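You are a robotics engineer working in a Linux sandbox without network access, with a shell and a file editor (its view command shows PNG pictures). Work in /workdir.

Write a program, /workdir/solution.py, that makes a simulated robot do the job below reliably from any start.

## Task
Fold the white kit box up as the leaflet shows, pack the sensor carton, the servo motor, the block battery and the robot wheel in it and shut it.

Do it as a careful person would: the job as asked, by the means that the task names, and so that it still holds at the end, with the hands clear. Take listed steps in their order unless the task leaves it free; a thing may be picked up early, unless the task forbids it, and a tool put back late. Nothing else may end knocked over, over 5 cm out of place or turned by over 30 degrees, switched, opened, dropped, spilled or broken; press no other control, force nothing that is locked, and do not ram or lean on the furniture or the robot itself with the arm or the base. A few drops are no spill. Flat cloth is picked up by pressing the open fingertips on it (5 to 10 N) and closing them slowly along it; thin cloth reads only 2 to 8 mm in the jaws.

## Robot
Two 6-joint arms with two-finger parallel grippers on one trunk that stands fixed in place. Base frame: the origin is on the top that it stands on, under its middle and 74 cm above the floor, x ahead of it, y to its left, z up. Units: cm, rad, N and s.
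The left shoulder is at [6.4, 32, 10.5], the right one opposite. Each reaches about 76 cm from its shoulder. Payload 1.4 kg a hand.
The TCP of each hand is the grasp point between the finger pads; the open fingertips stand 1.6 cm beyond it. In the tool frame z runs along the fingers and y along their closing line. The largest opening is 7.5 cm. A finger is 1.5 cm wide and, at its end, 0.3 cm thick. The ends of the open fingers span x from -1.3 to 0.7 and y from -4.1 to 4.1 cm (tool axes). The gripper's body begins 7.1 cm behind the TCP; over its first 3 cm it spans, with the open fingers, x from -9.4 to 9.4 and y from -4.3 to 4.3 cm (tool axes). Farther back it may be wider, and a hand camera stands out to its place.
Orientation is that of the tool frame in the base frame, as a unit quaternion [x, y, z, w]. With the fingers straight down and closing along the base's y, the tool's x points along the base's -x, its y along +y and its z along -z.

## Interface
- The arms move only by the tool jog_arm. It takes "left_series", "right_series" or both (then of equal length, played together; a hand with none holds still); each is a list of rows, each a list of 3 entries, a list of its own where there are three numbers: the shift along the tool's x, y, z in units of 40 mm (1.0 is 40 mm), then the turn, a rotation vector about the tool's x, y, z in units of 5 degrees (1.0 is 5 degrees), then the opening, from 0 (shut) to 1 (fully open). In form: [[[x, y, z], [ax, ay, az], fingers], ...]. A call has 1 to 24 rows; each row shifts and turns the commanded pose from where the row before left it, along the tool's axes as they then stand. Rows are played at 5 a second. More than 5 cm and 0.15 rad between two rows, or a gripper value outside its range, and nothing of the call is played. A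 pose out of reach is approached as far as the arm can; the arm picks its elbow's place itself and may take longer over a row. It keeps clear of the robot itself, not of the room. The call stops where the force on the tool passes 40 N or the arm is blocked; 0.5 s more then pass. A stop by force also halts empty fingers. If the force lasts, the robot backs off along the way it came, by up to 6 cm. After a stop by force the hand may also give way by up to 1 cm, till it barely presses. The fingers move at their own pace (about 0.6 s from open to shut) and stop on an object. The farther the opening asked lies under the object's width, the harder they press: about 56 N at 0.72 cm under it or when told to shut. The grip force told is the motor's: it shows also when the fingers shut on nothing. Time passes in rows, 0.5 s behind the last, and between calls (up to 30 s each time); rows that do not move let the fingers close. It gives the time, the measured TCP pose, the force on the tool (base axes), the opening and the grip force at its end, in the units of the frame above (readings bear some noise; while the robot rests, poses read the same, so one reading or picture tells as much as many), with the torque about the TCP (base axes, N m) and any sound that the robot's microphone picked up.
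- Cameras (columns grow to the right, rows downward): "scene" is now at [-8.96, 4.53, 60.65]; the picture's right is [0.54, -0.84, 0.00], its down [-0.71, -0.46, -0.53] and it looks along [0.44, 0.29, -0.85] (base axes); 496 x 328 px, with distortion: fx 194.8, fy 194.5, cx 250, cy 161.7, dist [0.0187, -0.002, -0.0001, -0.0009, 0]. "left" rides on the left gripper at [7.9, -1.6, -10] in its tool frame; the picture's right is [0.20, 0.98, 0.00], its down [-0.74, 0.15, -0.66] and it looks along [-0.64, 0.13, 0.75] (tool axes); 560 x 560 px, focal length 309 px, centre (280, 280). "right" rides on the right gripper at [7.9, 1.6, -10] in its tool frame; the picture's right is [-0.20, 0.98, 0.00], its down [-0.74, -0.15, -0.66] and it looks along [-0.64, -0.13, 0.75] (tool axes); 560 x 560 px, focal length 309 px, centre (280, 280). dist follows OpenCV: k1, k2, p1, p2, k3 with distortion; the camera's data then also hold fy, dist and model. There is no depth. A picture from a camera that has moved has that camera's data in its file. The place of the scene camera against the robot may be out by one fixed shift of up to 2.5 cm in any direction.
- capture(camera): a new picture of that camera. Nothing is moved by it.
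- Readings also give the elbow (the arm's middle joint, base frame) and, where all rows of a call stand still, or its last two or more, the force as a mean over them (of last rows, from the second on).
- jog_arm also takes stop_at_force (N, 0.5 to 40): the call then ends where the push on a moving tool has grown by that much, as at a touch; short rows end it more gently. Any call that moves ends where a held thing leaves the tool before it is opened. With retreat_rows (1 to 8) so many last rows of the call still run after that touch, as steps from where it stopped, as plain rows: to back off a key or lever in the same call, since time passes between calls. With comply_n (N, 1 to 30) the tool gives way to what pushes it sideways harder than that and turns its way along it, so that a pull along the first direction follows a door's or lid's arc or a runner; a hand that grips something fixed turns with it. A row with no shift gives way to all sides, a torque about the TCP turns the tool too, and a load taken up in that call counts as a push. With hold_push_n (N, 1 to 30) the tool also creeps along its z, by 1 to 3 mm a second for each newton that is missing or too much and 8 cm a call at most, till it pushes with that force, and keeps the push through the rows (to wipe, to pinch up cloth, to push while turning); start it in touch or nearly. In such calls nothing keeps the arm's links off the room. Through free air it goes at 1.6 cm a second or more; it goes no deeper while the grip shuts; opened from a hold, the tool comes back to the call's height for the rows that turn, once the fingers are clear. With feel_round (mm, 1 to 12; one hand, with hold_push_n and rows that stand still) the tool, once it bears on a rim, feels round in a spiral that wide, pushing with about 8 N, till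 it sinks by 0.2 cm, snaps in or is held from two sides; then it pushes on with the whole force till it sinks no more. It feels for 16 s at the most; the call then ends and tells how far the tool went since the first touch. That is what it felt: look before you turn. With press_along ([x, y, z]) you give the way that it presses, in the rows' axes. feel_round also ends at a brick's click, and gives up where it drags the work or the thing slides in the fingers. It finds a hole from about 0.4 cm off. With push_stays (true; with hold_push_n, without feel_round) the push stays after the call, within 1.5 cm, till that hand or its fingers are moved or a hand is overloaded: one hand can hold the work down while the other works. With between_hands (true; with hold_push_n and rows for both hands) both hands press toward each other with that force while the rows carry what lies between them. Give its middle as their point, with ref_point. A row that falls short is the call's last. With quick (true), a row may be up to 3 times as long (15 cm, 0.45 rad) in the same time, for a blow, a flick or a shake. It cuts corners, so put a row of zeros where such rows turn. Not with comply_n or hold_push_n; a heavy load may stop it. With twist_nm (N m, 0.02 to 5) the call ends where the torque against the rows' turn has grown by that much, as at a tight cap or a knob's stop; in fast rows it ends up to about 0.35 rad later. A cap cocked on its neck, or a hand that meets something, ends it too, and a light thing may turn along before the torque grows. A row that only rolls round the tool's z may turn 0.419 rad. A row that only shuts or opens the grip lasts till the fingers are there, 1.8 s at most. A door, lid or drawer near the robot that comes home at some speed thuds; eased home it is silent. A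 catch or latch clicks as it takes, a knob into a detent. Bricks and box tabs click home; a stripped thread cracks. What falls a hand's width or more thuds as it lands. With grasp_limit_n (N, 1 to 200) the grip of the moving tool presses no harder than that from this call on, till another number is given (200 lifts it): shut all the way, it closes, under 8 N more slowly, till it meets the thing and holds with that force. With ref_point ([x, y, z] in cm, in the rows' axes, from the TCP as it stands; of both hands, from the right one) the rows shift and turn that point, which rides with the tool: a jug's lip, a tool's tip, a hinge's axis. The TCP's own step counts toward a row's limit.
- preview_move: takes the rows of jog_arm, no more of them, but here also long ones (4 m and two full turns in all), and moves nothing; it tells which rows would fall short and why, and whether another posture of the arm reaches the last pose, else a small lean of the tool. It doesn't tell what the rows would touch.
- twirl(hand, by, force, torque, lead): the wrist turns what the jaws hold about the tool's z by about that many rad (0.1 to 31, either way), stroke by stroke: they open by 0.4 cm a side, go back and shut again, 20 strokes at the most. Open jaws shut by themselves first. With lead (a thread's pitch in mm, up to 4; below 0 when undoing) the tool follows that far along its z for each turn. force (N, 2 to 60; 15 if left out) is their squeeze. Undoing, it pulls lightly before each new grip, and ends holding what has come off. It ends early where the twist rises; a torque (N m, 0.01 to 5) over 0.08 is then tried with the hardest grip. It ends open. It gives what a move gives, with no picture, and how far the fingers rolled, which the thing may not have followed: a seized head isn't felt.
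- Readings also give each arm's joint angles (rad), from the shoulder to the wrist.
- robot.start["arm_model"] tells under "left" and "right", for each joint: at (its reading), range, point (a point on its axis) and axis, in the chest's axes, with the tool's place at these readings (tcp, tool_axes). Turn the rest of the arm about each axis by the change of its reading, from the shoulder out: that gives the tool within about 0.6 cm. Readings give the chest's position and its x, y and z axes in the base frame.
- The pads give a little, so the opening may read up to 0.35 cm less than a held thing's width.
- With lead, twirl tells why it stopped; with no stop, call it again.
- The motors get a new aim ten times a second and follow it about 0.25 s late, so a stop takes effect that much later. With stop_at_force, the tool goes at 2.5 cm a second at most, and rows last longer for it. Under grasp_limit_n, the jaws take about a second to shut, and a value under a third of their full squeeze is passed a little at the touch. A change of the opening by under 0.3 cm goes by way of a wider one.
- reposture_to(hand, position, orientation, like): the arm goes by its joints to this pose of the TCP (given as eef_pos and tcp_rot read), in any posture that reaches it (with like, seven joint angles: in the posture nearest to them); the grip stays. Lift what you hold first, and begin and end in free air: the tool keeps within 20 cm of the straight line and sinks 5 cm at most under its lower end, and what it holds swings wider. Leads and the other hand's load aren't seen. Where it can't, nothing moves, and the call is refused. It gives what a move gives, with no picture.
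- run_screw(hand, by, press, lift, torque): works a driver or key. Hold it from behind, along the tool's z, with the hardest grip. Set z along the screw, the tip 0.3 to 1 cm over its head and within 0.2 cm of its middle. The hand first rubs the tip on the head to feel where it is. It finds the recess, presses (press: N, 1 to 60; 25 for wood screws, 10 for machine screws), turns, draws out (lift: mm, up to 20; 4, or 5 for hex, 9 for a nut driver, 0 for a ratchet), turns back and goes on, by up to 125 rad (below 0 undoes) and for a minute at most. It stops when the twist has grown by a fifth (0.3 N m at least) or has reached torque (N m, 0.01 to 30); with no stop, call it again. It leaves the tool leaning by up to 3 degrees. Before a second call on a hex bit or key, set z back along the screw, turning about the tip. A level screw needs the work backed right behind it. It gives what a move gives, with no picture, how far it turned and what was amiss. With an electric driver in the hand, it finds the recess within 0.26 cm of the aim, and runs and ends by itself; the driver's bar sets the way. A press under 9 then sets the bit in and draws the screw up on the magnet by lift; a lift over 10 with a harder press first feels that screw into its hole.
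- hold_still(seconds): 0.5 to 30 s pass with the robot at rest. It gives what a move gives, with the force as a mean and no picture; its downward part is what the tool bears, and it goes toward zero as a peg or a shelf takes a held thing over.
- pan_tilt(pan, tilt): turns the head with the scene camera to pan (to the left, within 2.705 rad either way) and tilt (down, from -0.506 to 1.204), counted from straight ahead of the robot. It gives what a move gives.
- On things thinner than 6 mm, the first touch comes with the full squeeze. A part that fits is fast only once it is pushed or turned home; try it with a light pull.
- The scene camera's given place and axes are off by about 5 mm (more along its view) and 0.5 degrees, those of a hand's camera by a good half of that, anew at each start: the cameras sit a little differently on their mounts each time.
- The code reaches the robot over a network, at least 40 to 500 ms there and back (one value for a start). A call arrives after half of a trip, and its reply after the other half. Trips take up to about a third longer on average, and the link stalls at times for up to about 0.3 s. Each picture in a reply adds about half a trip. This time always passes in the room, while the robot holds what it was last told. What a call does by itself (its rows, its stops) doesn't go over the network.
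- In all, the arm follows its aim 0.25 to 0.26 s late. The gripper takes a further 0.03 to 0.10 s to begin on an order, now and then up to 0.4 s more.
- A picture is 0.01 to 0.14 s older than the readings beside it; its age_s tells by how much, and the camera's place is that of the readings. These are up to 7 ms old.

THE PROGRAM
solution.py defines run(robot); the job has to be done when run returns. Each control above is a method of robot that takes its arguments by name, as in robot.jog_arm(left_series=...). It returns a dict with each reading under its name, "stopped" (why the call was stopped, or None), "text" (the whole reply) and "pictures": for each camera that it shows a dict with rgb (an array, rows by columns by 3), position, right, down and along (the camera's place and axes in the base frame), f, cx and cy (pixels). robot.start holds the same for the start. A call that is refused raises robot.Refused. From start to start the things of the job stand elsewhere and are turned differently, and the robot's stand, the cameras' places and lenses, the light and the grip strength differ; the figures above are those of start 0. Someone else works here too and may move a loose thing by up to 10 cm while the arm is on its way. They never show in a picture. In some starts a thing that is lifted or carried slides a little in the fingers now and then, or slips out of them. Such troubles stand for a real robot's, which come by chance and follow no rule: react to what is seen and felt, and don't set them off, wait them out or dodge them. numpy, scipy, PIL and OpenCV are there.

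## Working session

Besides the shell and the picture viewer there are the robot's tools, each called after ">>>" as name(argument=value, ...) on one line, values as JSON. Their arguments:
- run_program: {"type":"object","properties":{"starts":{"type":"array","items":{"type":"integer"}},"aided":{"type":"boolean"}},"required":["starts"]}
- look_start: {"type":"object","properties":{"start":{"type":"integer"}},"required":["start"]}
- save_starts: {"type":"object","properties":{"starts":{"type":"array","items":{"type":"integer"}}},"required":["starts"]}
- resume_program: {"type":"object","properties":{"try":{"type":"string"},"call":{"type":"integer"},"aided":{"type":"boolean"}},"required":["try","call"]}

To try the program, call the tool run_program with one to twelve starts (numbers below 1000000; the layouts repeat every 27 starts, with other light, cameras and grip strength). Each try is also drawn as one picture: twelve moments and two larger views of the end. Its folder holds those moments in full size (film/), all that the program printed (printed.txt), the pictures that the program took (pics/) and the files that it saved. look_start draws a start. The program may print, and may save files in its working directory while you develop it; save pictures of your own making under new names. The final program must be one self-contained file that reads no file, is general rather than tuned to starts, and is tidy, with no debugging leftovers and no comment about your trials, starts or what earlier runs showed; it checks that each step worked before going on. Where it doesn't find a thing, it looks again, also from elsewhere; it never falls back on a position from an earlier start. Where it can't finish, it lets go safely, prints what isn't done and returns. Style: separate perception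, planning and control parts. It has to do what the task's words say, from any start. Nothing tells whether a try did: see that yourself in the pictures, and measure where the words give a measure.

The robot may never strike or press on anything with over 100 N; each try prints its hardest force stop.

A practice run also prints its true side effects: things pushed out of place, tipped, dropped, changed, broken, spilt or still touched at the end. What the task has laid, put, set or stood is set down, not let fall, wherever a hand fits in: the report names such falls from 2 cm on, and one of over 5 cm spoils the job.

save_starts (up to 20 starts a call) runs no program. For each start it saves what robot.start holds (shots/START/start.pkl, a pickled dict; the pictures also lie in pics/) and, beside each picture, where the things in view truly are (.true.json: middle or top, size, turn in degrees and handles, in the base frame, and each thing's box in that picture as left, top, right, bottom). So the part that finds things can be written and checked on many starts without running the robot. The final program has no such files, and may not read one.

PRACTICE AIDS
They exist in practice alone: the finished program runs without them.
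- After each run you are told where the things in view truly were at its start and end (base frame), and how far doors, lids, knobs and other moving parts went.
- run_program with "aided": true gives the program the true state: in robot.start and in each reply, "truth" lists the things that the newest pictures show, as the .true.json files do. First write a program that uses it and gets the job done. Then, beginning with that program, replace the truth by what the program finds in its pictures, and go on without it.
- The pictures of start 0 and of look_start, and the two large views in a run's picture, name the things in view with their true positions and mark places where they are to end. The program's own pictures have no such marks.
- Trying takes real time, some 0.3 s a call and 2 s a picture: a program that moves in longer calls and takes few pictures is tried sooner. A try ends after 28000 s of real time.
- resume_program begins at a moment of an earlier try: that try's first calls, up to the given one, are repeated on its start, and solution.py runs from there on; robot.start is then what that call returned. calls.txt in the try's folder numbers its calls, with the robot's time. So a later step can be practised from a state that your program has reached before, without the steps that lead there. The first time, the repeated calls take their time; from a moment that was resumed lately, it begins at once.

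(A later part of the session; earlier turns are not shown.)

```bash
cd /workdir; cat src/d_control.py src/e_job.py
```

```text
# ======================================================================================================
# Control
# ======================================================================================================

class Blocked(Exception):
    pass


class Arms:
    """Drives both arms to true poses, making up for the give and the friction of their joints."""

    def __init__(self, robot, estimate):
        self.robot, self.estimate, self.reading, self.clicks = robot, estimate, robot.start, 0
        self.aim, self.carrying = {hand: self.joints(hand) for hand in HANDS}, {}
        self.goal, self.trail = dict(self.aim), {hand: [q] for hand, q in self.aim.items()}
        self.lead = {hand: np.zeros(6) for hand in HANDS}
        self.opening = {hand: min(self.width(hand), FULL_OPENING) for hand in HANDS}

    def read_pose(self, hand):
        return np.array(self.reading[hand + '_eef_pos']), Rotation.from_quat(self.reading[hand + '_tcp_rot']).as_matrix()

    def joints(self, hand):
        return inverse(hand, *self.read_pose(hand))[0]

    def width(self, hand):
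        return float(self.reading[hand + '_gripper_width'])

    def pose(self, hand):
        return self.estimate.true_pose(hand, self.joints(hand))

    def push(self, hand, at):
        """The force that the hand exerts at a place, give or take the joints' friction."""
        J = jacobian(hand, self.joints(hand), at)[:3] / 100
        weights = 1 / (JOINT_LAG * JOINT_STIFFNESS)
        torques = (self.aim[hand] - self.joints(hand)) * JOINT_STIFFNESS
        return np.linalg.lstsq(J.T * weights[:, None], torques * weights, rcond=None)[0]

    def lag_and_give(self, hand, stop):
        """How far the hand is short of a stop, and how far the stop's force deflects it."""
        (p, R), J = self.pose(hand), jacobian(hand, self.joints(hand), stop.place)[:3]
        return stop.place - p - R @ stop.point, J @ (J.T @ stop.force / 100 / JOINT_STIFFNESS)

    def aims_for(self, hand, stops):
        aims = []
        for stop in stops:
            q = within_limits(hand, self.estimate.joints_for(hand, stop.tcp, stop.axes))
            self.lead[hand] = np.clip(self.lead[hand] + 3 * (q - self.goal[hand]), -JOINT_LAG, JOINT_LAG)
            self.goal[hand] = q
            self.trail[hand].append(q)
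            load = jacobian(hand, q, stop.place)[:3].T @ stop.force / 100
            aims.append((q + self.lead[hand] + load / JOINT_STIFFNESS, stop.opening))
        return aims

    def follow(self, paths, grip_limit=None):
        """Plays a path of stops, five a second, for one hand or for both together."""
        self.play({hand: self.aims_for(hand, stops) for hand, stops in paths.items()}, grip_limit)

    def travel(self, hand, waypoints, opening):
        """Goes through free air by way of these joint angles."""
        self.lead[hand] = np.clip(3 * (waypoints[-1] - ([self.goal[hand]] + waypoints)[-2]), -JOINT_LAG, JOINT_LAG)
        self.goal[hand], self.trail[hand] = waypoints[-1], [self.goal[hand], *waypoints]
        self.play({hand: [(q, opening) for q in waypoints[:-1] + [waypoints[-1] + self.lead[hand]]]})

    def retrace(self, hand):
        """Goes back along the way that the arm has come since it was last in free air."""
        trail = self.trail[hand]
        way = trail[np.linalg.norm(np.array(trail) - self.joints(hand), axis=1).argmin()::-1]
        self.travel(hand, way[:-2] + way[-2:][:1], self.opening[hand])

    def settle(self, hand, tolerance=0.12):
        """Works off what the joints' friction has left between the hand and its last stop."""
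        for _ in range(3):
            error = self.goal[hand] - self.joints(hand)
            each = jacobian(hand, self.goal[hand], forward(hand, self.goal[hand])[0])[:3] * error
            if np.linalg.norm(each.sum(1)) < tolerance:
                return
            pulling = self.aim[hand] - self.joints(hand)
            lead = np.where(pulling * error > 0, np.clip(pulling, -1.5 * JOINT_LAG, 1.5 * JOINT_LAG), 0)
            lead = np.sign(error) * np.maximum(abs(lead), JOINT_LAG)
            self.lead[hand] = np.where(np.linalg.norm(each, axis=0) > tolerance / 3, lead, self.aim[hand] - self.goal[hand])
            self.play({hand: [(self.goal[hand] + self.lead[hand], self.opening[hand])]})

    def rows_for(self, hand, aims):
        poses = [forward(hand, q) for q in [self.aim[hand]] + [q for q, _ in aims]]
        return [[((b - a) @ R / 4).tolist(), (to_rotvec(R.T @ S) / np.radians(5)).tolist(), float(np.clip(opening / FULL_OPENING, 0, 1))]
                for (a, R), (b, S), (_, opening) in zip(poses, poses[1:], aims)]

    def play(self, aims, grip_limit=None):
        count = max(map(len, aims.values()))
        last, fine = dict(self.aim), {hand: [] for hand in aims}
        for i in range(count):
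            step = {hand: path[min(i, len(path) - 1)] for hand, path in aims.items()}
            step = {hand: (within_limits(hand, q), opening) for hand, (q, opening) in step.items()}
            n = max(rows_needed(hand, last[hand], q) for hand, (q, _) in step.items())
            for hand, (q, opening) in step.items():
                fine[hand] += [(last[hand] + (q - last[hand]) * (k + 1) / n, opening) for k in range(n)]
                last[hand] = q
        for i in range(0, max(map(len, fine.values())), 24):
            part = {hand: path[i:i + 24] for hand, path in fine.items()}
            options = {hand + '_series': self.rows_for(hand, path) for hand, path in part.items()}
            if grip_limit is not None:
                options['grasp_limit_n'] = grip_limit
            self.reading = self.robot.jog_arm(**options)
            self.clicks += str(self.reading.get('heard')).count('click')
            for hand, path in part.items():
                self.aim[hand], self.opening[hand] = path[-1]
            stopped, held = self.reading['stopped'], {hand: [(self.aim[hand], self.opening[hand])] for hand in HANDS}
            short = [hand for hand in part if any(key.startswith(hand) and 'out of reach' in key for key in self.reading)]
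            for hand in HANDS if stopped else short:
                self.aim[hand] = self.joints(hand)
            slipped = re.search(r'row (\d+).*left the tool', stopped or '')
            if slipped and not self.carrying:
                return self.play({**held, **{hand: path[i + int(slipped[1]) - 1:] for hand, path in fine.items()}})
            if slipped:
                self.carrying.clear()
            if stopped or short:
                self.goal.update({hand: self.aim[hand] for hand in (HANDS if stopped else short)})
                raise Blocked(stopped or f'the {short[0]} hand does not reach there')

    def wait(self, seconds):
        self.reading = self.robot.hold_still(seconds=seconds)
        self.clicks += str(self.reading.get('heard')).count('click')


def rows_needed(hand, a, b):
    for n in itertools.count(1):
        p, R = forward(hand, np.linspace(a, b, n + 1))
        cosines = (np.einsum('nij,nij->n', R[1:], R[:-1]) - 1) / 2
        if np.linalg.norm(np.diff(p, axis=0), axis=1).max() < 4.5 and cosines.min() > np.cos(0.145):
            return n


# ======================================================================================================
# The job
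# ======================================================================================================

class Failed(Exception):
    pass


class Job:
    def __init__(self, robot):
        self.robot, self.estimate = robot, Estimate()
        self.arms, self.room = Arms(robot, self.estimate), Room(self.estimate)
        self.planner = Planner(self.estimate, self.room)
        self.holding, self.parts, self.lifts = {}, {}, collections.Counter()

    @property
    def angles(self):
        return self.estimate.angles

    def note(self, tag, hand=None):
        pass

    # --- looking ---

    def balls(self, hand):
        return arm_balls(hand, self.arms.joints(hand), self.arms.width(hand))

    def look(self, hand):
        view, q = View(self.robot.capture(camera=hand)['pictures'][hand]), self.arms.joints(hand)
        self.estimate.correct(view, hand, q)
        hide_own_hand(view, *self.arms.pose(hand), self.arms.width(hand))
        view.hide_balls(*self.balls(OTHER[hand]))
        self.view = view
        return self.estimate.fit_box(view, hand, q)

    def survey(self, hand, hinges=()):
        """Looks at the box from where these hinges, and its place, show best."""
        q = self.planner.viewpoint(hand, hinges, self.arms.goal[hand], self.balls(OTHER[hand]))
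        if q is not None:
            with contextlib.suppress(Blocked):
                self.go_to(hand, q, 0.0)
        return self.look(hand)

    # --- moving ---

    def on_box(self, stops):
        return [stop.seen_from(self.estimate.origin, self.estimate.heading) for stop in stops]

    def here(self, hand):
        p, R = self.estimate.true_pose(hand, self.arms.goal[hand])
        heading = self.estimate.heading
        return Stop((p - self.estimate.origin) @ heading, heading.T @ R, self.arms.opening[hand], np.zeros(3))

    def follow(self, hand, stops, grip_limit=None):
        self.arms.follow({hand: self.on_box(stops)}, grip_limit)

    def glide(self, hand, stops, step=1.5):
        self.follow(hand, through([self.here(hand)] + stops, step))

    def steer(self, hand, stops):
        """Pushes card along an arc of stops. The aim stays just ahead of the hand, and the force grows till the card gives."""
        places, offset, share, at = np.array([stop.place for stop in stops]), np.zeros(3), 1.0, 0
        ahead = unit(np.gradient(places, axis=0))
        for _ in stops:
            part = stops[at + 1:at + 3]
            self.follow(hand, [stop.but(place=stop.place + offset, force=share * stop.force) for stop in part])
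            lag, give = (vector @ self.estimate.heading for vector in self.arms.lag_and_give(hand, *self.on_box(part[-1:])))
            errors = places - (part[-1].place - lag)
            at = np.linalg.norm(errors[max(at - 2, 0):at + 6], axis=1).argmin() + max(at - 2, 0)
            self.note('steer %d/%d %.1f %s' % (at, len(stops), share, offset.round(1)), hand)
            if at > len(stops) - 3:
                break
            share = np.clip(share + lag @ ahead[at] / (abs(give @ ahead[at]) + 1), 0.4, 2.2)
            offset = np.clip(0.9 * offset + 0.7 * (errors[at] - ahead[at] * (errors[at] @ ahead[at])), -1.5, 1.5)
        self.follow(hand, [stops[-1].but(place=stops[-1].place + offset, force=9 * unit(stops[-1].force))] * 2)

    def go_to(self, hand, q, opening):
        self.let_go(hand)
        width, margin = max(opening, self.arms.width(hand)), 2
        if hand in self.arms.carrying:
            width, margin, opening = FULL_OPENING, 2.6, self.arms.opening[hand]
        for _ in range(2):
            way = self.room.route(hand, self.arms.goal[hand], q, width, self.balls(OTHER[hand]), margin)
            if way is not None:
                return self.arms.travel(hand, way, opening)
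            if OTHER[hand] in self.holding or q is PARKED:
                break
            self.park(OTHER[hand])
        raise Blocked(f'no free way for the {hand} arm')

    def fly(self, hand, stop):
        stop, = self.on_box([stop])
        self.go_to(hand, within_limits(hand, self.estimate.joints_for(hand, stop.tcp, stop.axes)), stop.opening)

    def park(self, hand):
        if np.abs(PARKED - self.arms.goal[hand]).max() > 0.01:
            self.go_to(hand, PARKED, self.arms.opening[hand])

    def hold(self, hand, stop):
        now = self.holding.get(hand)
        if now is None or not np.allclose(now.tcp, stop.tcp) or not np.allclose(now.axes, stop.axes):
            self.let_go(OTHER[hand])
            self.park(OTHER[hand])
            self.planner.bad_holds.append((hand, stop.place))
            self.fly(hand, way_into(stop)[0])
            self.glide(hand, way_into(stop)[1:])
            self.planner.bad_holds.pop()
        elif not np.allclose(now.force, stop.force):
            self.follow(hand, between(now, stop))
        self.holding[hand] = stop

    def let_go(self, hand):
        stop = self.holding.pop(hand, None)
        if stop is not None:
            self.follow(hand, through(way_into(stop)[::-1], 2))

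    def withdraw(self):
        """Gets both hands off the card after a move has gone wrong."""
        for hand in sorted(HANDS, key=lambda hand: hand in self.holding):
            self.holding.pop(hand, None)
            for _ in range(3):
                now, width = self.here(hand), self.arms.width(hand)
                free = now.but(opening=min(width + 2.5, FULL_OPENING) if width > 0.15 and hand not in self.arms.carrying else now.opening)
                try:
                    if now.place[2] < 9:
                        self.follow(hand, [now.but(opening=free.opening)] * 3 + between(free, from_above(free, 9)), 200)
                    break
                except Blocked:
                    with contextlib.suppress(Blocked):
                        self.arms.retrace(hand)
        self.estimate.box_may_have_moved(0.6, 0.04)

    def begin(self, task):
        """Picks a hand and an option for a task, sets the other hand, and brings the first one to the card."""
        worth, choice = self.planner.choose(task)
        if choice is None:
            raise Failed('the hands do not reach it')
        hand, option, hold = choice
        self.choice, self.task = (worth, hand, option), task
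        self.planner.distrust(task, hand, option, task.retry_cost)
        if hold is None:
            self.let_go(hand)
            self.park(OTHER[hand])
        else:
            self.hold(OTHER[hand], hold)
        approach, *legs = task.legs(*option)
        self.fly(hand, approach[0])
        self.look(hand)
        self.glide(hand, approach)
        self.arms.settle(hand)
        self.note('ready', hand)
        return hand, legs

    def end(self, hand, leave, expected):
        self.follow(hand, leave, 200)
        self.estimate.box_may_have_moved(0.3, 0.01)
        for name, (angle, spread) in expected.items():
            self.estimate.expect(name, angle, spread)
        self.survey(hand, expected)
        self.note('left', hand)

    def slide(self, way):
        """Slides the box along a way, or along as much of it as one grip allows."""
        for count in np.unique(np.linspace(len(way), 1, 7).astype(int))[::-1]:
            task = Slide(self.angles, way[:count])
            if self.planner.choose(task)[0] > -0.3:
                break
        hand, (grip, carry, leave) = self.begin(task)
        self.follow(hand, grip, 40)
        self.note('gripped', hand)
        self.follow(hand, carry)
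        self.follow(hand, leave, 200)
        self.estimate.x[36:] += self.estimate.heading @ task.poses[-1]
        self.planner.forgive()
        self.estimate.box_may_have_moved(0.6, 0.04)
        self.estimate.expect(self.choice[2][0], 88, 4)
        self.survey(hand)
        self.note('slid', hand)

    def make_room(self, tasks):
        """Slides the box to where the first of these tasks, and as many as can be of the next ones, can be done."""
        if self.planner.worth_at(tasks[:1]):
            return
        moves, best = Moves(self.estimate, self.room), (0, None)
        for tried, node in enumerate(itertools.islice(moves.promising(tasks), 60)):
            worths = self.planner.worth_at(tasks, moves.poses[node])
            merit = len(worths) + min(worths, default=0) / 2
            best = max(best, (merit, node), key=lambda pair: pair[0])
            if best[0] > len(tasks) + 0.25 - tried / 15 and best[1] is not None:
                break
        goal = best[1]
        self.note('goal %s %.1f %d' % (goal and moves.poses[goal] * [1, 1, 57.3], best[0], tried))
        if goal is None:
            raise Failed('there is no place on the table where the hands reach it')
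        for _ in range(6):
            self.slide(moves.way_to(goal))
            moves = Moves(self.estimate, self.room)
            if moves.apart(moves.now, moves.poses[goal]) < 1.5:
                return

    # --- folding ---

    def lift_edge(self, task):
        task.press, task.squeeze, task.dip = task.EFFORTS[self.lifts[task.name] % len(task.EFFORTS)]
        self.lifts[task.name] += 1
        hand, (down, touch, firm, lift, leave) = self.begin(task)
        self.follow(hand, down)
        self.follow(hand, touch, 10)
        self.follow(hand, firm)
        self.follow(hand, firm[-1:], task.squeeze)
        self.note('touch', hand)
        self.follow(hand, lift)
        self.note('lifted', hand)
        self.end(hand, leave, task.outcome)

    def bend(self, task):
        """Follows a task's arc, and keeps the card bent for a while so that it springs back less."""
        hand, (*closer, arc, leave) = self.begin(task)
        for leg in closer:
            self.follow(hand, leg)
        (self.steer if closer else self.follow)(hand, arc)
        self.note('bent', hand)
        if task.dwell:
            self.arms.wait(task.dwell)
            self.note('held', hand)
        self.end(hand, leave, task.outcome)

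    def square(self, task):
        hand, (grip, _, leave) = self.begin(task)
        self.follow(hand, grip * 3, 40)
        self.arms.wait(4)
        self.note('gripped', hand)
        self.end(hand, leave, task.outcome)

    def roll_front(self, task):
        hand, (arc, shut) = self.begin(task)
        option, clicks = self.choice[2], self.arms.clicks
        self.follow(hand, arc)
        self.note('bent', hand)
        self.follow(hand, shut * 2, 200)
        self.note('shut', hand)
        pinch = shut[0]
        for _ in range(3):
            if self.arms.clicks > clicks or not 0.6 < self.arms.width(hand) < 1.6:
                break
            pinch = self.latch_front(hand, pinch, task.sequel(hand, option))
        latched = self.arms.clicks > clicks
        free = pinch.but(opening=3.0 if latched else FULL_OPENING)
        self.end(hand, [free] * 3 + between(free, from_above(free, 8), 2),
                 task.outcome if latched else {'front wall': (55, 15), 'wall top': (30, 15), 'inner wall': (65, 15)})

    def latch_front(self, hand, pinch, task):
        """Presses the wall top down with the other hand; the pinch is eased meanwhile, so that the inner wall can sink."""
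        other, clicks = OTHER[hand], self.arms.clicks
        self.let_go(other)
        self.park(other)
        choice = self.planner.choose(task)[1]
        if choice is None:
            return pinch
        better, (hover, over, above, last, press) = task.pinch(*choice[1]), way_into(choice[2])
        if not np.allclose(better.axes, pinch.axes):
            self.follow(hand, [pinch.but(opening=2.0)] * 2 + between(pinch.but(opening=2.0), better.but(opening=2.0), 0.7))
            self.follow(hand, [better] * 3)
        self.holding[hand], eased = better, better.but(opening=self.arms.width(hand) + 0.4)
        self.fly(other, hover)
        self.glide(other, [over, above])
        self.arms.settle(other)
        self.follow(other, [last])
        self.note('top', other)
        for force in (12, 22, 28):
            press = press.but(force=-force * (Z + 0.2 * X))
            self.follow(other, between(last, press))
            last = press
            if force > 20:
                rocked = better.but(axes=turn(Y, -0.2) @ better.axes)
                self.follow(hand, [eased] * 3 + [better] * 3)
                self.note('eased', hand)
                if force > 25 and self.arms.clicks < clicks + 2:
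                    self.follow(hand, between(better, rocked, 1, 0.04) + [rocked.but(opening=eased.opening)] * 2 + [eased] * 2 + [better] * 3)
                    self.note('rocked', hand)
        self.holding = {other: press}
        self.park(other)
        return better

    def lift_lid(self, task):
        hand, (grip, lift, leave) = self.begin(task)
        self.follow(hand, grip, 15)
        self.follow(hand, lift)
        self.note('bent', hand)
        self.end(hand, leave, task.outcome)

    def shut_lid(self, task):
        hand, (arc, lower, press, leave) = self.begin(task)
        self.follow(hand, arc)
        self.arms.wait(task.dwell)
        self.note('bent', hand)
        self.park(OTHER[hand])
        self.note('alone', hand)
        self.follow(hand, lower)
        self.note('lowered', hand)
        self.follow(hand, press)
        self.note('pressed', hand)
        self.end(hand, leave, task.outcome)

    def perform(self, task):
        actions = {EdgeLift: self.lift_edge, Overbend: self.bend, EarFold: self.bend, Square: self.square,
                   FrontRoll: self.roll_front, LidLift: self.lift_lid, LidSwing: self.bend, LidShut: self.shut_lid}
        actions[type(task)](task)

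    def attempt(self, action, *arguments):
        """Does an action; where an arm is stopped on the way, it frees the hands and looks at the box anew."""
        try:
            action(*arguments)
        except Blocked as trouble:
            self.note('BLOCKED ' + str(trouble)[:80])
            self.planner.distrust(self.task, *self.choice[1:], 0.8)
            self.withdraw()
            for hand, (part, option) in list(self.arms.carrying.items()):
                self.put_back(hand, part, option)
            self.survey(self.choice[1])

    def fold_stage(self, stages):
        """Does the first of these stages; the later ones count where the box has to be moved."""
        (names, kinds), tries = stages[0], collections.Counter()
        while names_due := [name for name in names if any(kind.due(self.angles, name, tries[name]) for kind in kinds)]:
            plans = [list(itertools.islice(agenda(self.angles, stages, name, tries), 4)) for name in names_due]
            tasks = next((plan for plan in plans if self.planner.worth_at(plan[:1])), None)
            name = (tasks or plans[0])[0].name
            tries[name if tasks else 'moves'] += 1
            if max(tries.values()) > 6 * len(kinds) + 2:
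                raise Failed(f'the {name} does not stay folded')
            self.note(f'== {type(tasks[0]).__name__ if tasks else "move"} {name}')
            if tasks:
                self.attempt(self.perform, tasks[0])
            else:
                self.attempt(self.make_room, plans[0])

    # --- packing ---

    def pack(self, name):
        """Takes a part up and sets it down in the box, or first moves the box to where that can be done."""
        part = self.parts[name]
        others = [other for other in self.parts.values() if other is not part]
        tasks = [Pack(self.angles, part, hand, self.planner.grips(hand, part, others)) for hand in HANDS]
        (worth, choice), task = max(((self.planner.choose(task), task) for task in tasks), key=lambda pair: (pair[0][0], len(pair[1].options)))
        if choice is None:
            return self.make_room([task])
        hand, option = choice[:2]
        self.choice, self.task = (worth, hand, option), task
        self.let_go(hand)
        self.park(OTHER[hand])
        self.take(hand, part, option)
        approach, down, leave = task.legs(*option)
        self.fly(hand, approach[0])
        self.look(hand)
        self.glide(hand, approach)
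        self.arms.settle(hand)
        self.follow(hand, down)
        self.note('down', hand)
        self.arms.carrying.clear()
        self.follow(hand, leave[:-1] + between(*leave[-2:], 1.5), 200)
        del self.parts[name]

    def take(self, hand, part, option):
        self.fly(hand, from_above(self.at_part(part, option), 9))
        part = self.parts[part.name] = self.see_part(hand, part)
        grip = self.at_part(part, option)
        self.glide(hand, [from_above(grip, 5), grip.shifted(2.2 * Z)])
        self.arms.settle(hand)
        self.glide(hand, [grip], 0.7)
        self.note('ready', hand)
        shut = grip.but(opening=part.across(option[0]) - 1.2)
        self.follow(hand, [shut] * 3, 25)
        self.note('taken', hand)
        if abs(self.arms.width(hand) + 0.1 - part.across(option[0])) > 0.5:
            raise Blocked(f'the {part.name} is not between the fingers')
        self.arms.carrying[hand] = part, option
        self.glide(hand, [from_above(shut, Pack.HEIGHT)])

    def put_back(self, hand, part, option):
        free = self.at_part(part, option)
        shut = free.but(opening=self.arms.opening[hand])
        self.fly(hand, from_above(shut, Pack.HEIGHT))
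        self.glide(hand, [shut.shifted(Z), shut], 1)
        self.arms.carrying.clear()
        self.follow(hand, [free] * 3 + between(free, from_above(free, 9), 1.5), 200)

    def at_part(self, part, option):
        heading = self.estimate.heading
        return part.grip(*option[:2]).seen_from((part.place - self.estimate.origin) @ heading, heading.T @ part.axes)
```

```bash
cd /workdir; cat dev/harness.py exp/f1.py tools/lib.py tools/brief.py tools/map.py tools/ed.py
```

```text
# ---------------------------------------------------------------- development harness
import pickle, time
np.set_printoptions(precision=2, suppress=True, linewidth=170)
RESUME = None
SHORT = {'bottom': 'b', 'front wall': 'FW', 'wall top': 'WT', 'inner wall': 'IW', 'back wall': 'BW', 'lid': 'LID', 'flap': 'FL'}
TRUE = {'front wall': 'front wall', 'wall top': 'wall top', 'inner wall': 'inner wall', 'back wall': 'back wall', 'lid': 'lid', 'flap': 'lid flap'}
for s_, n_ in ((1, 'right'), (-1, 'left')):
    for k_, t_, a_ in (('side', 'side', 'S'), ('front ear', 'front ear', 'fe'), ('back ear', 'back ear', 'be'), ('wing', 'lid wing', 'W')):
        TRUE[k_, s_] = n_ + ' ' + t_; SHORT[k_, s_] = a_ + '+-'[s_ < 0]

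class Rec:
    def __init__(self, robot):
        self.r = robot; self.start = robot.start; self.Refused = robot.Refused; self.log = [('start', {}, dict(robot.start))]; self.states = {}
    def __getattr__(self, n):
        def f(**k):
            out = getattr(self.r, n)(**k); self.log.append((n, k, dict(out)))
            for key in out:
                if 'out of reach' in key or 'heard' in key: print('  !', key, out[key])
            return out
        return f

class Dev(Job):
    CHEAT = True; CONTACTS = 0; VIEW = (20, 25, (0, 0, 3), 44); SHOW = ()
    def __init__(self, robot, sim=None):
        Job.__init__(self, robot); self.sim = sim; self.E = self.estimate; self.mem = {}; self.ims = []; self.shown = {}; self.seen = {}; self.choice = None
        if RESUME:
            st = pickle.loads(bytes.fromhex(RESUME)); vars(self.E).update(st['E']); vars(self.arms).update(st['arms']); self.mem = st['mem']
            self.holding = {h: Stop(**v) for h, v in st.get('holding', {}).items()}
        if 'solids' in self.mem: pass
        elif not sim or hasattr(sim, 'truth'):
            self.mem['solids'] = {}
            for n, t in (sim.truth if sim else self.things()).items():
                if n in ('kit tray', 'kit box leaflet'):
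                    a, b = t['size'][:2]; R = turn(Z, np.radians(t['yaw'])); c = np.array([*t['centre'][:2], 0])
                    self.mem['solids'][n] = [c + R @ [i * a / 2, j * b / 2 * (1 if z == 0 or n == 'kit tray' else .1), z] for i in (1, -1) for j in (1, -1) for z in (0, 2.4 if n == 'kit tray' else 26.5)]
        self.room.solids = {n: Solid(c) for n, c in self.mem.get('solids', {}).items()}
        self.room.walls = np.array([[0, -1, 55.]]); self.room.table_edges = np.array([[-1, 0, 47.]])
        if RESUME: pass
        elif sim: self.look('left')
        else:
            b = self.things()['white kit box']; self.E.place_box([*b['centre'][:2], np.radians(b['yaw'] - 90)], .5, .02)
    def mark(self, name):
        if self.sim: return
        self.robot.states[name] = (len(self.robot.log) - 1, pickle.dumps(dict(E={k: v for k, v in vars(self.E).items() if k != 'last_fit'}, mem=self.mem,
            holding={h: vars(s) for h, s in self.holding.items()}, arms={k: v for k, v in vars(self.arms).items() if k not in ('robot', 'estimate', 'reading', 'carrying')})))
    def things(self): return {t['name'].replace('white kit box ', ''): t for t in self.robot.log[-1][2].get('truth', [])}
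    def true_angles(self):
        if self.sim: A = self.sim.angles(); return {k: A[v] for k, v in TRUE.items()}
        T = self.things(); self.seen.update({k: T[v]['now'] for k, v in TRUE.items() if v in T}); return self.seen
    def look(self, hand):
        if self.sim:
            o, B = self.sim.true_box(); self.E.place_box([*o[:2], np.arctan2(B[1, 0], B[0, 0])], .1, .01); self.E.angles.update(self.true_angles())
            self.E.angle_spread = {k: 0.7 for k in HINGES}; return True
        before = {k: v for k, v in vars(self.E).items() if k != 'last_fit'}; before = pickle.dumps(before)
        ok = Job.look(self, hand); f = self.E.last_fit; T = self.true_angles()
        self.robot.states.setdefault('looks', []).append((len(self.robot.log) - 1, hand, before, dict(T)))
        off = ' '.join('%s%.0f~%.0f(%.0f)' % (SHORT[k], self.angles[k], self.E.angle_spread[k], a) for k, a in T.items() if abs(a - self.angles[k]) > 2.5)
        if off or not ok: print('  look', hand[0], ok, f and (int(f['matched'].sum()), len(f['matched'])), off)
        if self.CHEAT: self.E.angles.update(T)
        return ok
    def truth_fix(self, force=False):
        o = self.E.origin; r = self.robot.pan_tilt(pan=float(np.arctan2(o[1], o[0] + 9)), tilt=1.05)
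        if 'scene' not in r.get('pictures', {}): self.robot.capture(camera='scene')
        b = self.things().get('white kit box')
        if b:
            pose = np.array([*b['centre'][:2], np.radians(b['yaw'] - 90)]); d = pose - self.E.x[36:]; d[2] = (d[2] + np.pi) % (2 * np.pi) - np.pi
            if force or np.hypot(*d[:2]) > 1.2 or abs(d[2]) > .07: print('  truth fix', d); self.E.place_box(pose, .5, .02)
        self.E.angles.update(self.true_angles())
    STEP = 0
    def follow(self, hand, stops, grip_limit=None):
        if not self.STEP or len(stops) < 14 or grip_limit: return Job.follow(self, hand, stops, grip_limit)
        for i in range(0, len(stops), self.STEP): Job.follow(self, hand, stops[i:i + self.STEP]); self.note('step', hand)
    def tip(self, hand, finger=0):
        p, R = self.arms.pose(hand); return (p + R @ fingertip(finger, self.arms.width(hand)) - self.E.origin) @ self.E.heading
    def note(self, tag, hand=None):
        if tag.startswith('steer') and int(tag.split()[1].split('/')[0])%4: return
        out = '%-7s t%.0f ' % (tag, self.arms.reading['time'])
        if tag == 'ready' and self.choice:
            out += '[%.1f %s %s] ' % (self.choice[0], self.choice[1][0], ' '.join(str(np.round(o, 1)[:2] if isinstance(o, np.ndarray) else SHORT.get(o, o)) for o in self.choice[2]))
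            for h, s in self.holding.items(): out += 'hold %s lean %.0f ' % (s.place[:2], np.degrees(np.arccos(-s.axes[2, 2])))
        elif hand:
            t = self.tip(hand); out += '%s F%s w%.2f ' % (t.round(1), (self.arms.push(hand, self.E.origin + self.E.heading @ t) @ self.E.heading).round(0), self.arms.width(hand))
        if tag in ('touch', 'lifted'): out += '%s %s g%.0f ' % (self.tip(hand, 1).round(1), self.tip(hand, -1).round(1), self.arms.reading[hand + '_gripper_force'])
        A = dict(self.true_angles()); out += ' '.join('%s%.0f' % (SHORT[k] + '=', a) for k, a in A.items() if abs(a - self.shown.get(k, 0)) > 1.4)
        self.shown.update({k: a for k, a in A.items() if abs(a - self.shown.get(k, 0)) > 1.4})
        if self.sim:
            o, B = self.sim.true_box(); m = (o - self.E.origin) @ self.E.heading; a = np.degrees(to_rotvec(B @ self.E.heading.T))
            if np.abs(m).max() > .15 or np.abs(a).max() > 1: out += ' box %s %s' % (m.round(1), a.round(0))
            if self.sim.hits: out += ' HITS %s' % self.sim.hits; self.sim.hits = {}
            if self.CONTACTS: out += ' | ' + ', '.join('%s/%s %.0f' % (a, b, f) for (a, b), f in self.sim.contacts().items() if f > self.CONTACTS and 'table' not in a + b and 'bottom' not in a + b).replace('right', 'r').replace('left', 'l').replace('finger', 'f')
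            if tag in self.SHOW: self.ims.append(self.sim.render(*self.VIEW, label=tag))
        elif 'white kit box' in self.things():
            b = self.things()['white kit box']; b = (b['centre'], b['yaw'], b['tilt'])
            if b != self.shown.get('box'): out += ' box %s %s t%s' % b; self.shown['box'] = b
        print(out)
    def calibrate(self, hand, count=6):
        rng = np.random.default_rng(1); q = rng.uniform([-1.4, -.6, .9, -.3, .6, -1.9], [1.5, 1., 2.5, 1.45, 2.5, 1.9], (120000, 6)); p, R = forward(hand, q)
        eye = p + R @ CAMERA_PLACE[hand]; t = np.einsum('nij,ni->nj', R @ CAMERA_AXES[hand], self.E.origin - eye)
        ok = (p[:, 2] > 6) & (p[:, 2] < 14) & (R[:, 2, 2] < -.6) & (p[:, 0] > 8) & (p[:, 0] < 38) & (t[:, 2] > 5) & (abs(t[:, 0] / t[:, 2]) < .3) & (abs(t[:, 1] / t[:, 2] + .4) < .2) & (np.linalg.norm(t, axis=1) < 32)
        q, eye = q[ok][:400], eye[ok][:400]; ok = self.room.clearance(hand, q, 7.5, self.balls(OTHER[hand]), []) > 2.9; q, eye = q[ok][:150], eye[ok][:150]; H = [self.E.observation(hand, a, b) for a, b in zip(q, eye)]; P = self.E.covariance; N = np.diag(self.E.PICTURE_SPREAD ** 2) * 2
        T = np.vstack([self.E.observation(hand, a, forward(hand, a)[0])[:3] for a in q]); T = T.T @ T; chosen = []
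        for _ in range(count):
            after = [P - P @ h.T @ np.linalg.solve(h @ P @ h.T + N, h @ P) for h in H]; i = int(np.argmin([(T * a).sum() for a in after])); P = after[i]; chosen.append(q[i])
        greys = []
        for a in sorted(chosen, key=lambda a: a[5]):
            self.go_to(hand, a, 7.5); self.look(hand); greys.append(self.view.rgb.mean(2).astype(np.float32))
        v = View(self.robot.log[-1][2]['pictures'][hand]); e = camera_seat_error(np.percentile(greys, 70, axis=0).astype(np.float32), v, *self.arms.read_pose(hand)); print('seat', e)
        if e is not None: self.E.camera_seat[hand] = e

def run(robot):
    rec = Rec(robot)
    try: main(Dev(rec))
    finally:
        pickle.dump(rec.log, open('log.pkl', 'wb')); pickle.dump(rec.states, open('states.pkl', 'wb'))

def why(d, task, top=3):
    out = []; P = d.planner; panels = raised_panels([task.still])
    for cost, option, stops in task.paths:
        tcp, axes, opening, force = (np.array([getattr(s, k) for s in stops]) for k in ('tcp', 'axes', 'opening', 'force'))
        for hand in HANDS:
            q, m = P.reach(hand, tcp, axes, force); c, r = arm_balls(hand, q, opening); k = BLADE_BALLS
            g = [m, d.room.fixed_clearance(c[0, :, k:], r[k:]), body_clearance(hand, c, r).min(0), d.room.box_clearance(c[0, :, task.touching:], r[task.touching:], panels)]
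            out.append((round(min(x.min() for x in g), 1), hand, option, [(round(float(x.min()), 1), int(x.argmin())) for x in g], len(stops), q[0, m.argmin()]))
    for o in sorted(out, key=lambda o: -o[0])[:top]: print(*o)

def _truth_part(d, name):
    for _, _, r in d.robot.log[::-1]:
        for t in r.get('truth', []):
            if t['name'] == name: return Part(name, [*t['centre'][:2], 0.4 if t['centre'][2] - t['size'][2] / 2 > .2 else 0], np.radians(t['yaw'] + (0 if t['size'][0] >= t['size'][1] else 90)))
def _see_part(d, hand, part):
    if d.sim: return part
    d.robot.capture(camera=hand); return _truth_part(d, part.name)
Dev.see_part = _see_part
SIM=dict(box=(25.6,-11.7,101),angles={'right side':88,'left side':88,'right front ear':90,'left front ear':90,'right back ear':88,'left back ear':88,'front wall':90,'wall top':90,'inner wall':90,'right lid wing':100,'left lid wing':100,'lid flap':100,'back wall':0},catch=True)
def main(d):
    import sys; sys.stdout=sys.stdout if d.sim else open('out.txt','w',1)
    import os; start=int(os.getcwd().split('start')[-1]) if not d.sim else 0
    if not d.sim:
        d.parts={n:_truth_part(d,n) for n in PARTS}; d.room.table_edges=np.array([[-1,0,47. if start%27==6 else 41.]])
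    elif 9 in ARG: ARG.remove(9); d.parts={n:Part(n,[*p,0.4],np.radians(y)) for n,p,y in (('sensor carton',(29.9,18.9),-109),('servo motor',(21.8,22.3),-118),('block battery',(25.2,30.4),-107),('robot wheel',(33.1,27.1),-113))}
    def scan(pans):
        for pan in [] if d.sim else pans:
            r=d.robot.pan_tilt(pan=pan,tilt=1.05)
            if 'scene' not in r.get('pictures',{}): d.robot.capture(camera='scene')
    scan((2.2,1.1,0,-1.1,-2.2))
    for h in HANDS: d.park(h)
    scan((-.7,.7,0))
    if not d.sim:
        for h in HANDS: d.calibrate(h,5); d.park(h)
    d.mark('cal')
    S=list(STAGES)

    if d.sim: S=[S[i] for i in ARG if i<9]
    import traceback
    def guard(f,*a):
        try: f(*a); return True
        except Exception as e:
            print('STOP',repr(e)[:150],[(f.name,f.lineno) for f in traceback.extract_tb(e.__traceback__)][-4:]); return False
    bad=0
    for i in range(len(S)):
        if not guard(d.fold_stage,S[i:]):
            bad+=1; guard(d.withdraw)
            if i<3 or bad>1: return
        d.mark('stage%d'%i); scan((0,))
    for n in [] if d.sim else list(d.parts):
        for _ in range(4):
            if n in d.parts: print('== pack',n); guard(d.attempt,d.pack,n)
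    d.mark('packed'); scan((0,))
    if (not d.sim or 6 in ARG) and not bad: guard(d.fold_stage,[(('lid',),(LidShut,))]); d.mark('shut')
    for h in HANDS: guard(d.park,h)
    d.arms.wait(20); scan((0,)); d.note('end'); guard(d.survey,'left')
import os; os.environ["OMP_NUM_THREADS"]=os.environ["OPENBLAS_NUM_THREADS"]="1"
import glob,pickle
_src=''.join(open(f).read() for f in sorted(glob.glob('/workdir/src/[a-e]_*.py'))+['/workdir/dev/harness.py']); open('/tmp/libsrc.py','w').write(_src)
exec(compile(_src,'/tmp/libsrc.py','exec'))
def load(run):
    d=glob.glob('/workdir/runs/%s'%run)[0]; return pickle.load(open(d+'/log.pkl','rb')),pickle.load(open(d+'/states.pkl','rb'))
def estimate_at(states,call):
    E=Estimate(); c=[l for l in states['looks'] if l[0]>=call] or states['looks'][-1:]; vars(E).update(pickle.loads(c[0][2])); return E
def show(log,states,calls):
    for i in calls:
        n,k,r=log[i]
        if 'time' not in r: print(i,n,k); continue
        E=estimate_at(states,i); o=''
        for h in HANDS:
            if h+'_series' not in k and n=='jog_arm' and not r['stopped']: continue
            q=inverse(h,np.array(r[h+'_eef_pos']),Rotation.from_quat(r[h+'_tcp_rot']).as_matrix())[0]; p,R=E.true_pose(h,q)
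            o+=' %s n%d tip%s F%s w%.2f g%.0f'%(h[0],len(k.get(h+'_series',[])),((p+R@fingertip(0,0)-E.origin)@E.heading).round(2),(np.array(r[h+'_ft_force'])@E.heading).round(0),r[h+'_gripper_width'],r[h+'_gripper_force'])
        print(i,n[:3],'t%.1f'%r['time'],o,r.get('heard') or '',(r['stopped'] or '')[:200])
import sys,re
# usage: brief.py run [t0 t1]  -> one line per task
L=open('/workdir/runs/%s/out.txt'%sys.argv[1]).read().split('\n'); t0,t1=(map(float,sys.argv[2:4]) if len(sys.argv)>2 else (0,1e9)); t=0; out=[]
for l in L:
    m=re.search(r' t(\d+) ',l+' '); t=int(m[1]) if m else t
    if not t0<=t<=t1: continue
    l=re.sub(r"\('(\w)[\w ]*?(\w)?', (-?)1\)",lambda m:m[0].replace("('",'').replace("', -1)",'-').replace("', 1)",'+'),l)
    if l.startswith('=='): out.append(re.sub(r' box .*','',l[3:]).strip()+':'); continue
    if not out: out.append('')
    if l.startswith(('steer','touch','held','  look','seat','gripped','top')): 
        if l.startswith('  look') and 'False' in l: out[-1]+=' LOOKFAIL'
        continue
    if l.startswith('ready'): out[-1]+=' '+(re.search(r'\[.*?\]',l)[0]); continue
    if l.startswith(('BLOCKED','STOP','  !','goal')): out[-1]+=' <'+re.sub(r'stopped in|the | hand|out of reach, approached as far as the arm can','',l.strip())[:110]+'>'; continue
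    a=' '.join(re.findall(r'\S+=-?\d+',l)); 
    if l.startswith(('lifted','bent','left','shut','slid','eased','rocked','taken','down','pressed','lowered')):
        out[-1]+=' |'+l[:2]+' '+a
        if l.startswith(('shut','taken','rocked')): out[-1]+=' '+re.search(r'w\S+',l[7:])[0]
        if l.startswith('slid') and 'box' in l: out[-1]+=l[l.index('box')+3:]
print('\n'.join(out))
# usage: map.py lid|front|wings -> worth of tasks over box poses (y>=0 only; mirror for y<0)
import sys; sys.path.insert(0,'/workdir/tools')
from lib import *
def tasks(phase):
    A={k:0. for k in HINGES}; A.update({k:88. for k in WALLS+FRONT_EARS+BACK_EARS})
    if phase=='front': A['inner wall']=18; return [FrontRoll(A,'front wall'),FrontRoll({**A,'front wall':50,'wall top':4,'inner wall':77},'front wall')]
    A.update({k:90. for k in FRONT_PARTS})
    if phase=='wings': return [EdgeLift(A,('wing',1)),Overbend({**A,('wing',1):20},('wing',1)),EdgeLift(A,('wing',-1)),Overbend({**A,('wing',-1):20},('wing',-1)),EdgeLift(A,'flap'),Overbend({**A,'flap':20},'flap')]
    A.update({k:102. for k in LID_EDGES})
    if phase=='shut': return [LidShut({**A,'back wall':46,'lid':3},'lid')]
    return [LidLift(A,'back wall'),LidSwing({**A,'back wall':17},'back wall'),LidShut({**A,'back wall':46,'lid':3},'lid')]
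if __name__=='__main__':
    T=tasks(sys.argv[1]); E=Estimate(); P=Planner(E,Room(E)); E.angles=dict(T[0].angles); t0=time.time()
    YS=eval(sys.argv[3]) if len(sys.argv)>3 else (0,7,14); print('x=18|24|30|36; y=',YS)
    for yaw in eval(sys.argv[2]) if len(sys.argv)>2 else range(-150,181,30):
        print('%4d'%yaw,end=' ')
        for x in eval(sys.argv[4]) if len(sys.argv)>4 else (18,24,30,36):
            for y in YS:
                E.x[36:]=[x,y,np.radians(yaw)]; w=[P.choose(t)[0]-1.5*bool(t.hold_on) for t in T]
                print(''.join('.' if v<-9 else str(int(np.clip((v+1.5)*3.2,0,9))) for v in w),end=' ')
            print('|',end=' ')
        print(flush=True)
    print(time.time()-t0)
def sub(path, old, new, count=1):
    s = open(path).read(); assert old in s, (path, old[:60]); open(path, 'w').write(s.replace(old, new, count))
def cut(path, start, end, new):
    s = open(path).read(); a = s.index(start); b = s.index(end, a) if end else len(s); open(path, 'w').write(s[:a] + new + s[b:])
```

```bash
cd /workdir; cat tools/mont.py; ls shots/0 shots/0/pics; python3 - <<'E'
import cv2,numpy as np,glob
ims=[]
for s in (0,2,13,15,3,10,21,7,11,19,9,25):
    f=glob.glob(f'shots/{s}/pics/*scene.png')[0]; im=cv2.imread(f); cv2.putText(im,str(s),(5,20),0,.7,(0,0,255),2); ims.append(im)
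cv2.imwrite('view/m.png',np.vstack([np.hstack(ims[i:i+3]) for i in range(0,12,3)]))
E
```

```text
import sys, cv2, numpy as np
def mont(files,out,cols=3,scale=1.0,labels=None):
    ims=[cv2.imread(f) if isinstance(f,str) else f for f in files]
    ims=[cv2.resize(i,None,fx=scale,fy=scale,interpolation=cv2.INTER_CUBIC if scale>1 else cv2.INTER_AREA) for i in ims]
    h=max(i.shape[0] for i in ims); w=max(i.shape[1] for i in ims)
    rows=(len(ims)+cols-1)//cols
    M=np.zeros((rows*h,cols*w,3),np.uint8)
    for k,i in enumerate(ims):
        r,c=divmod(k,cols); M[r*h:r*h+i.shape[0],c*w:c*w+i.shape[1]]=i
        lab=labels[k] if labels else (files[k][-28:] if isinstance(files[k],str) else str(k))
        cv2.putText(M,lab,(c*w+3,r*h+14),0,0.45,(0,255,255),1)
    cv2.imwrite(out,M)
if __name__=='__main__':
    mont(sys.argv[4:],sys.argv[1],int(sys.argv[2]),float(sys.argv[3]))
shots/0:
pics
start.pkl

shots/0/pics:
000_left.json
000_left.png
000_left.true.json
000_right.json
000_right.png
000_right.true.json
000_scene.json
000_scene.png
000_scene.true.json
```

View /workdir/view/m.png

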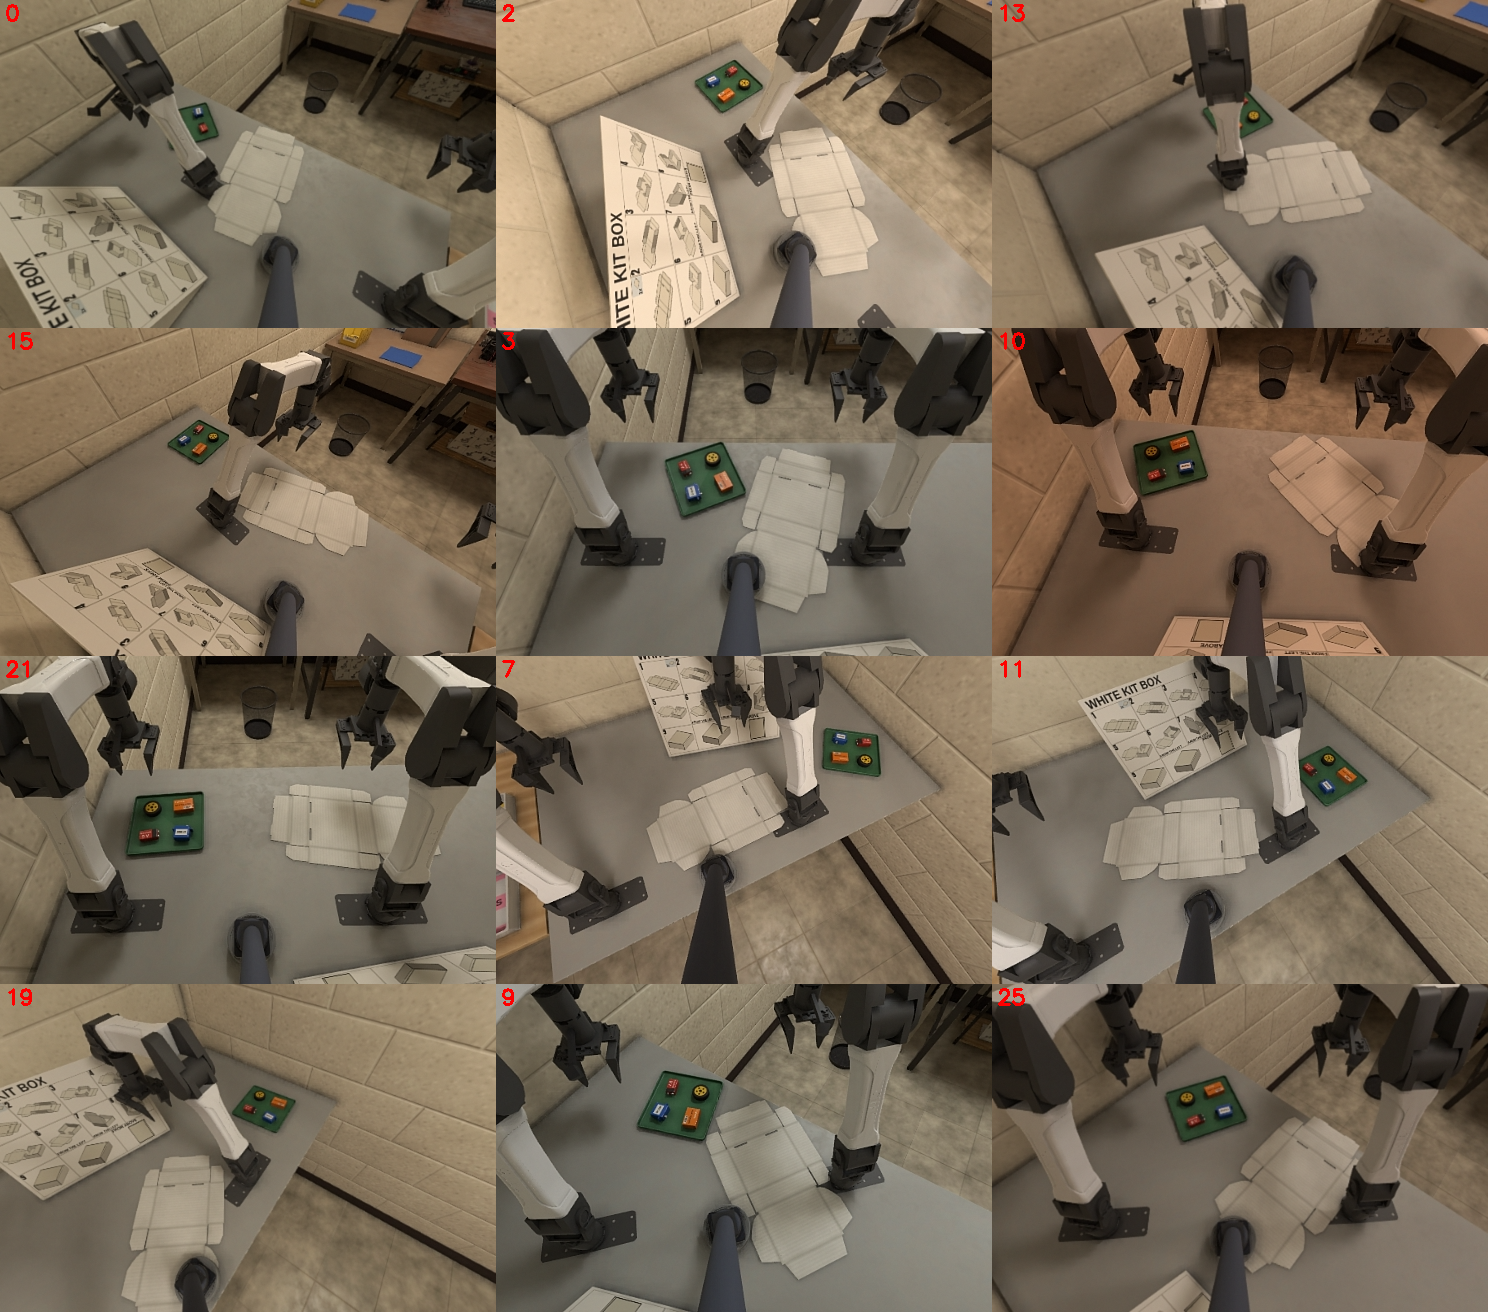

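```bash
cd /workdir; cp -r src /tmp/src_ctx12a; cat > exp/scan.py <<'E'
def main(d):
    d.room.walls=[]; d.room.table_edges=[]
    def scan(pans,tilt=1.0):
        for pan in pans:
            r=d.robot.pan_tilt(pan=pan,tilt=tilt)
            if 'scene' not in r.get('pictures',{}): d.robot.capture(camera='scene')
    scan((2.4,1.6,.8,0,-.8,-1.6,-2.4))
    for h in HANDS: d.park(h)
    scan((-1.2,0,1.2))
E
./mk.sh exp/scan.py
```

```text
(no output)
```

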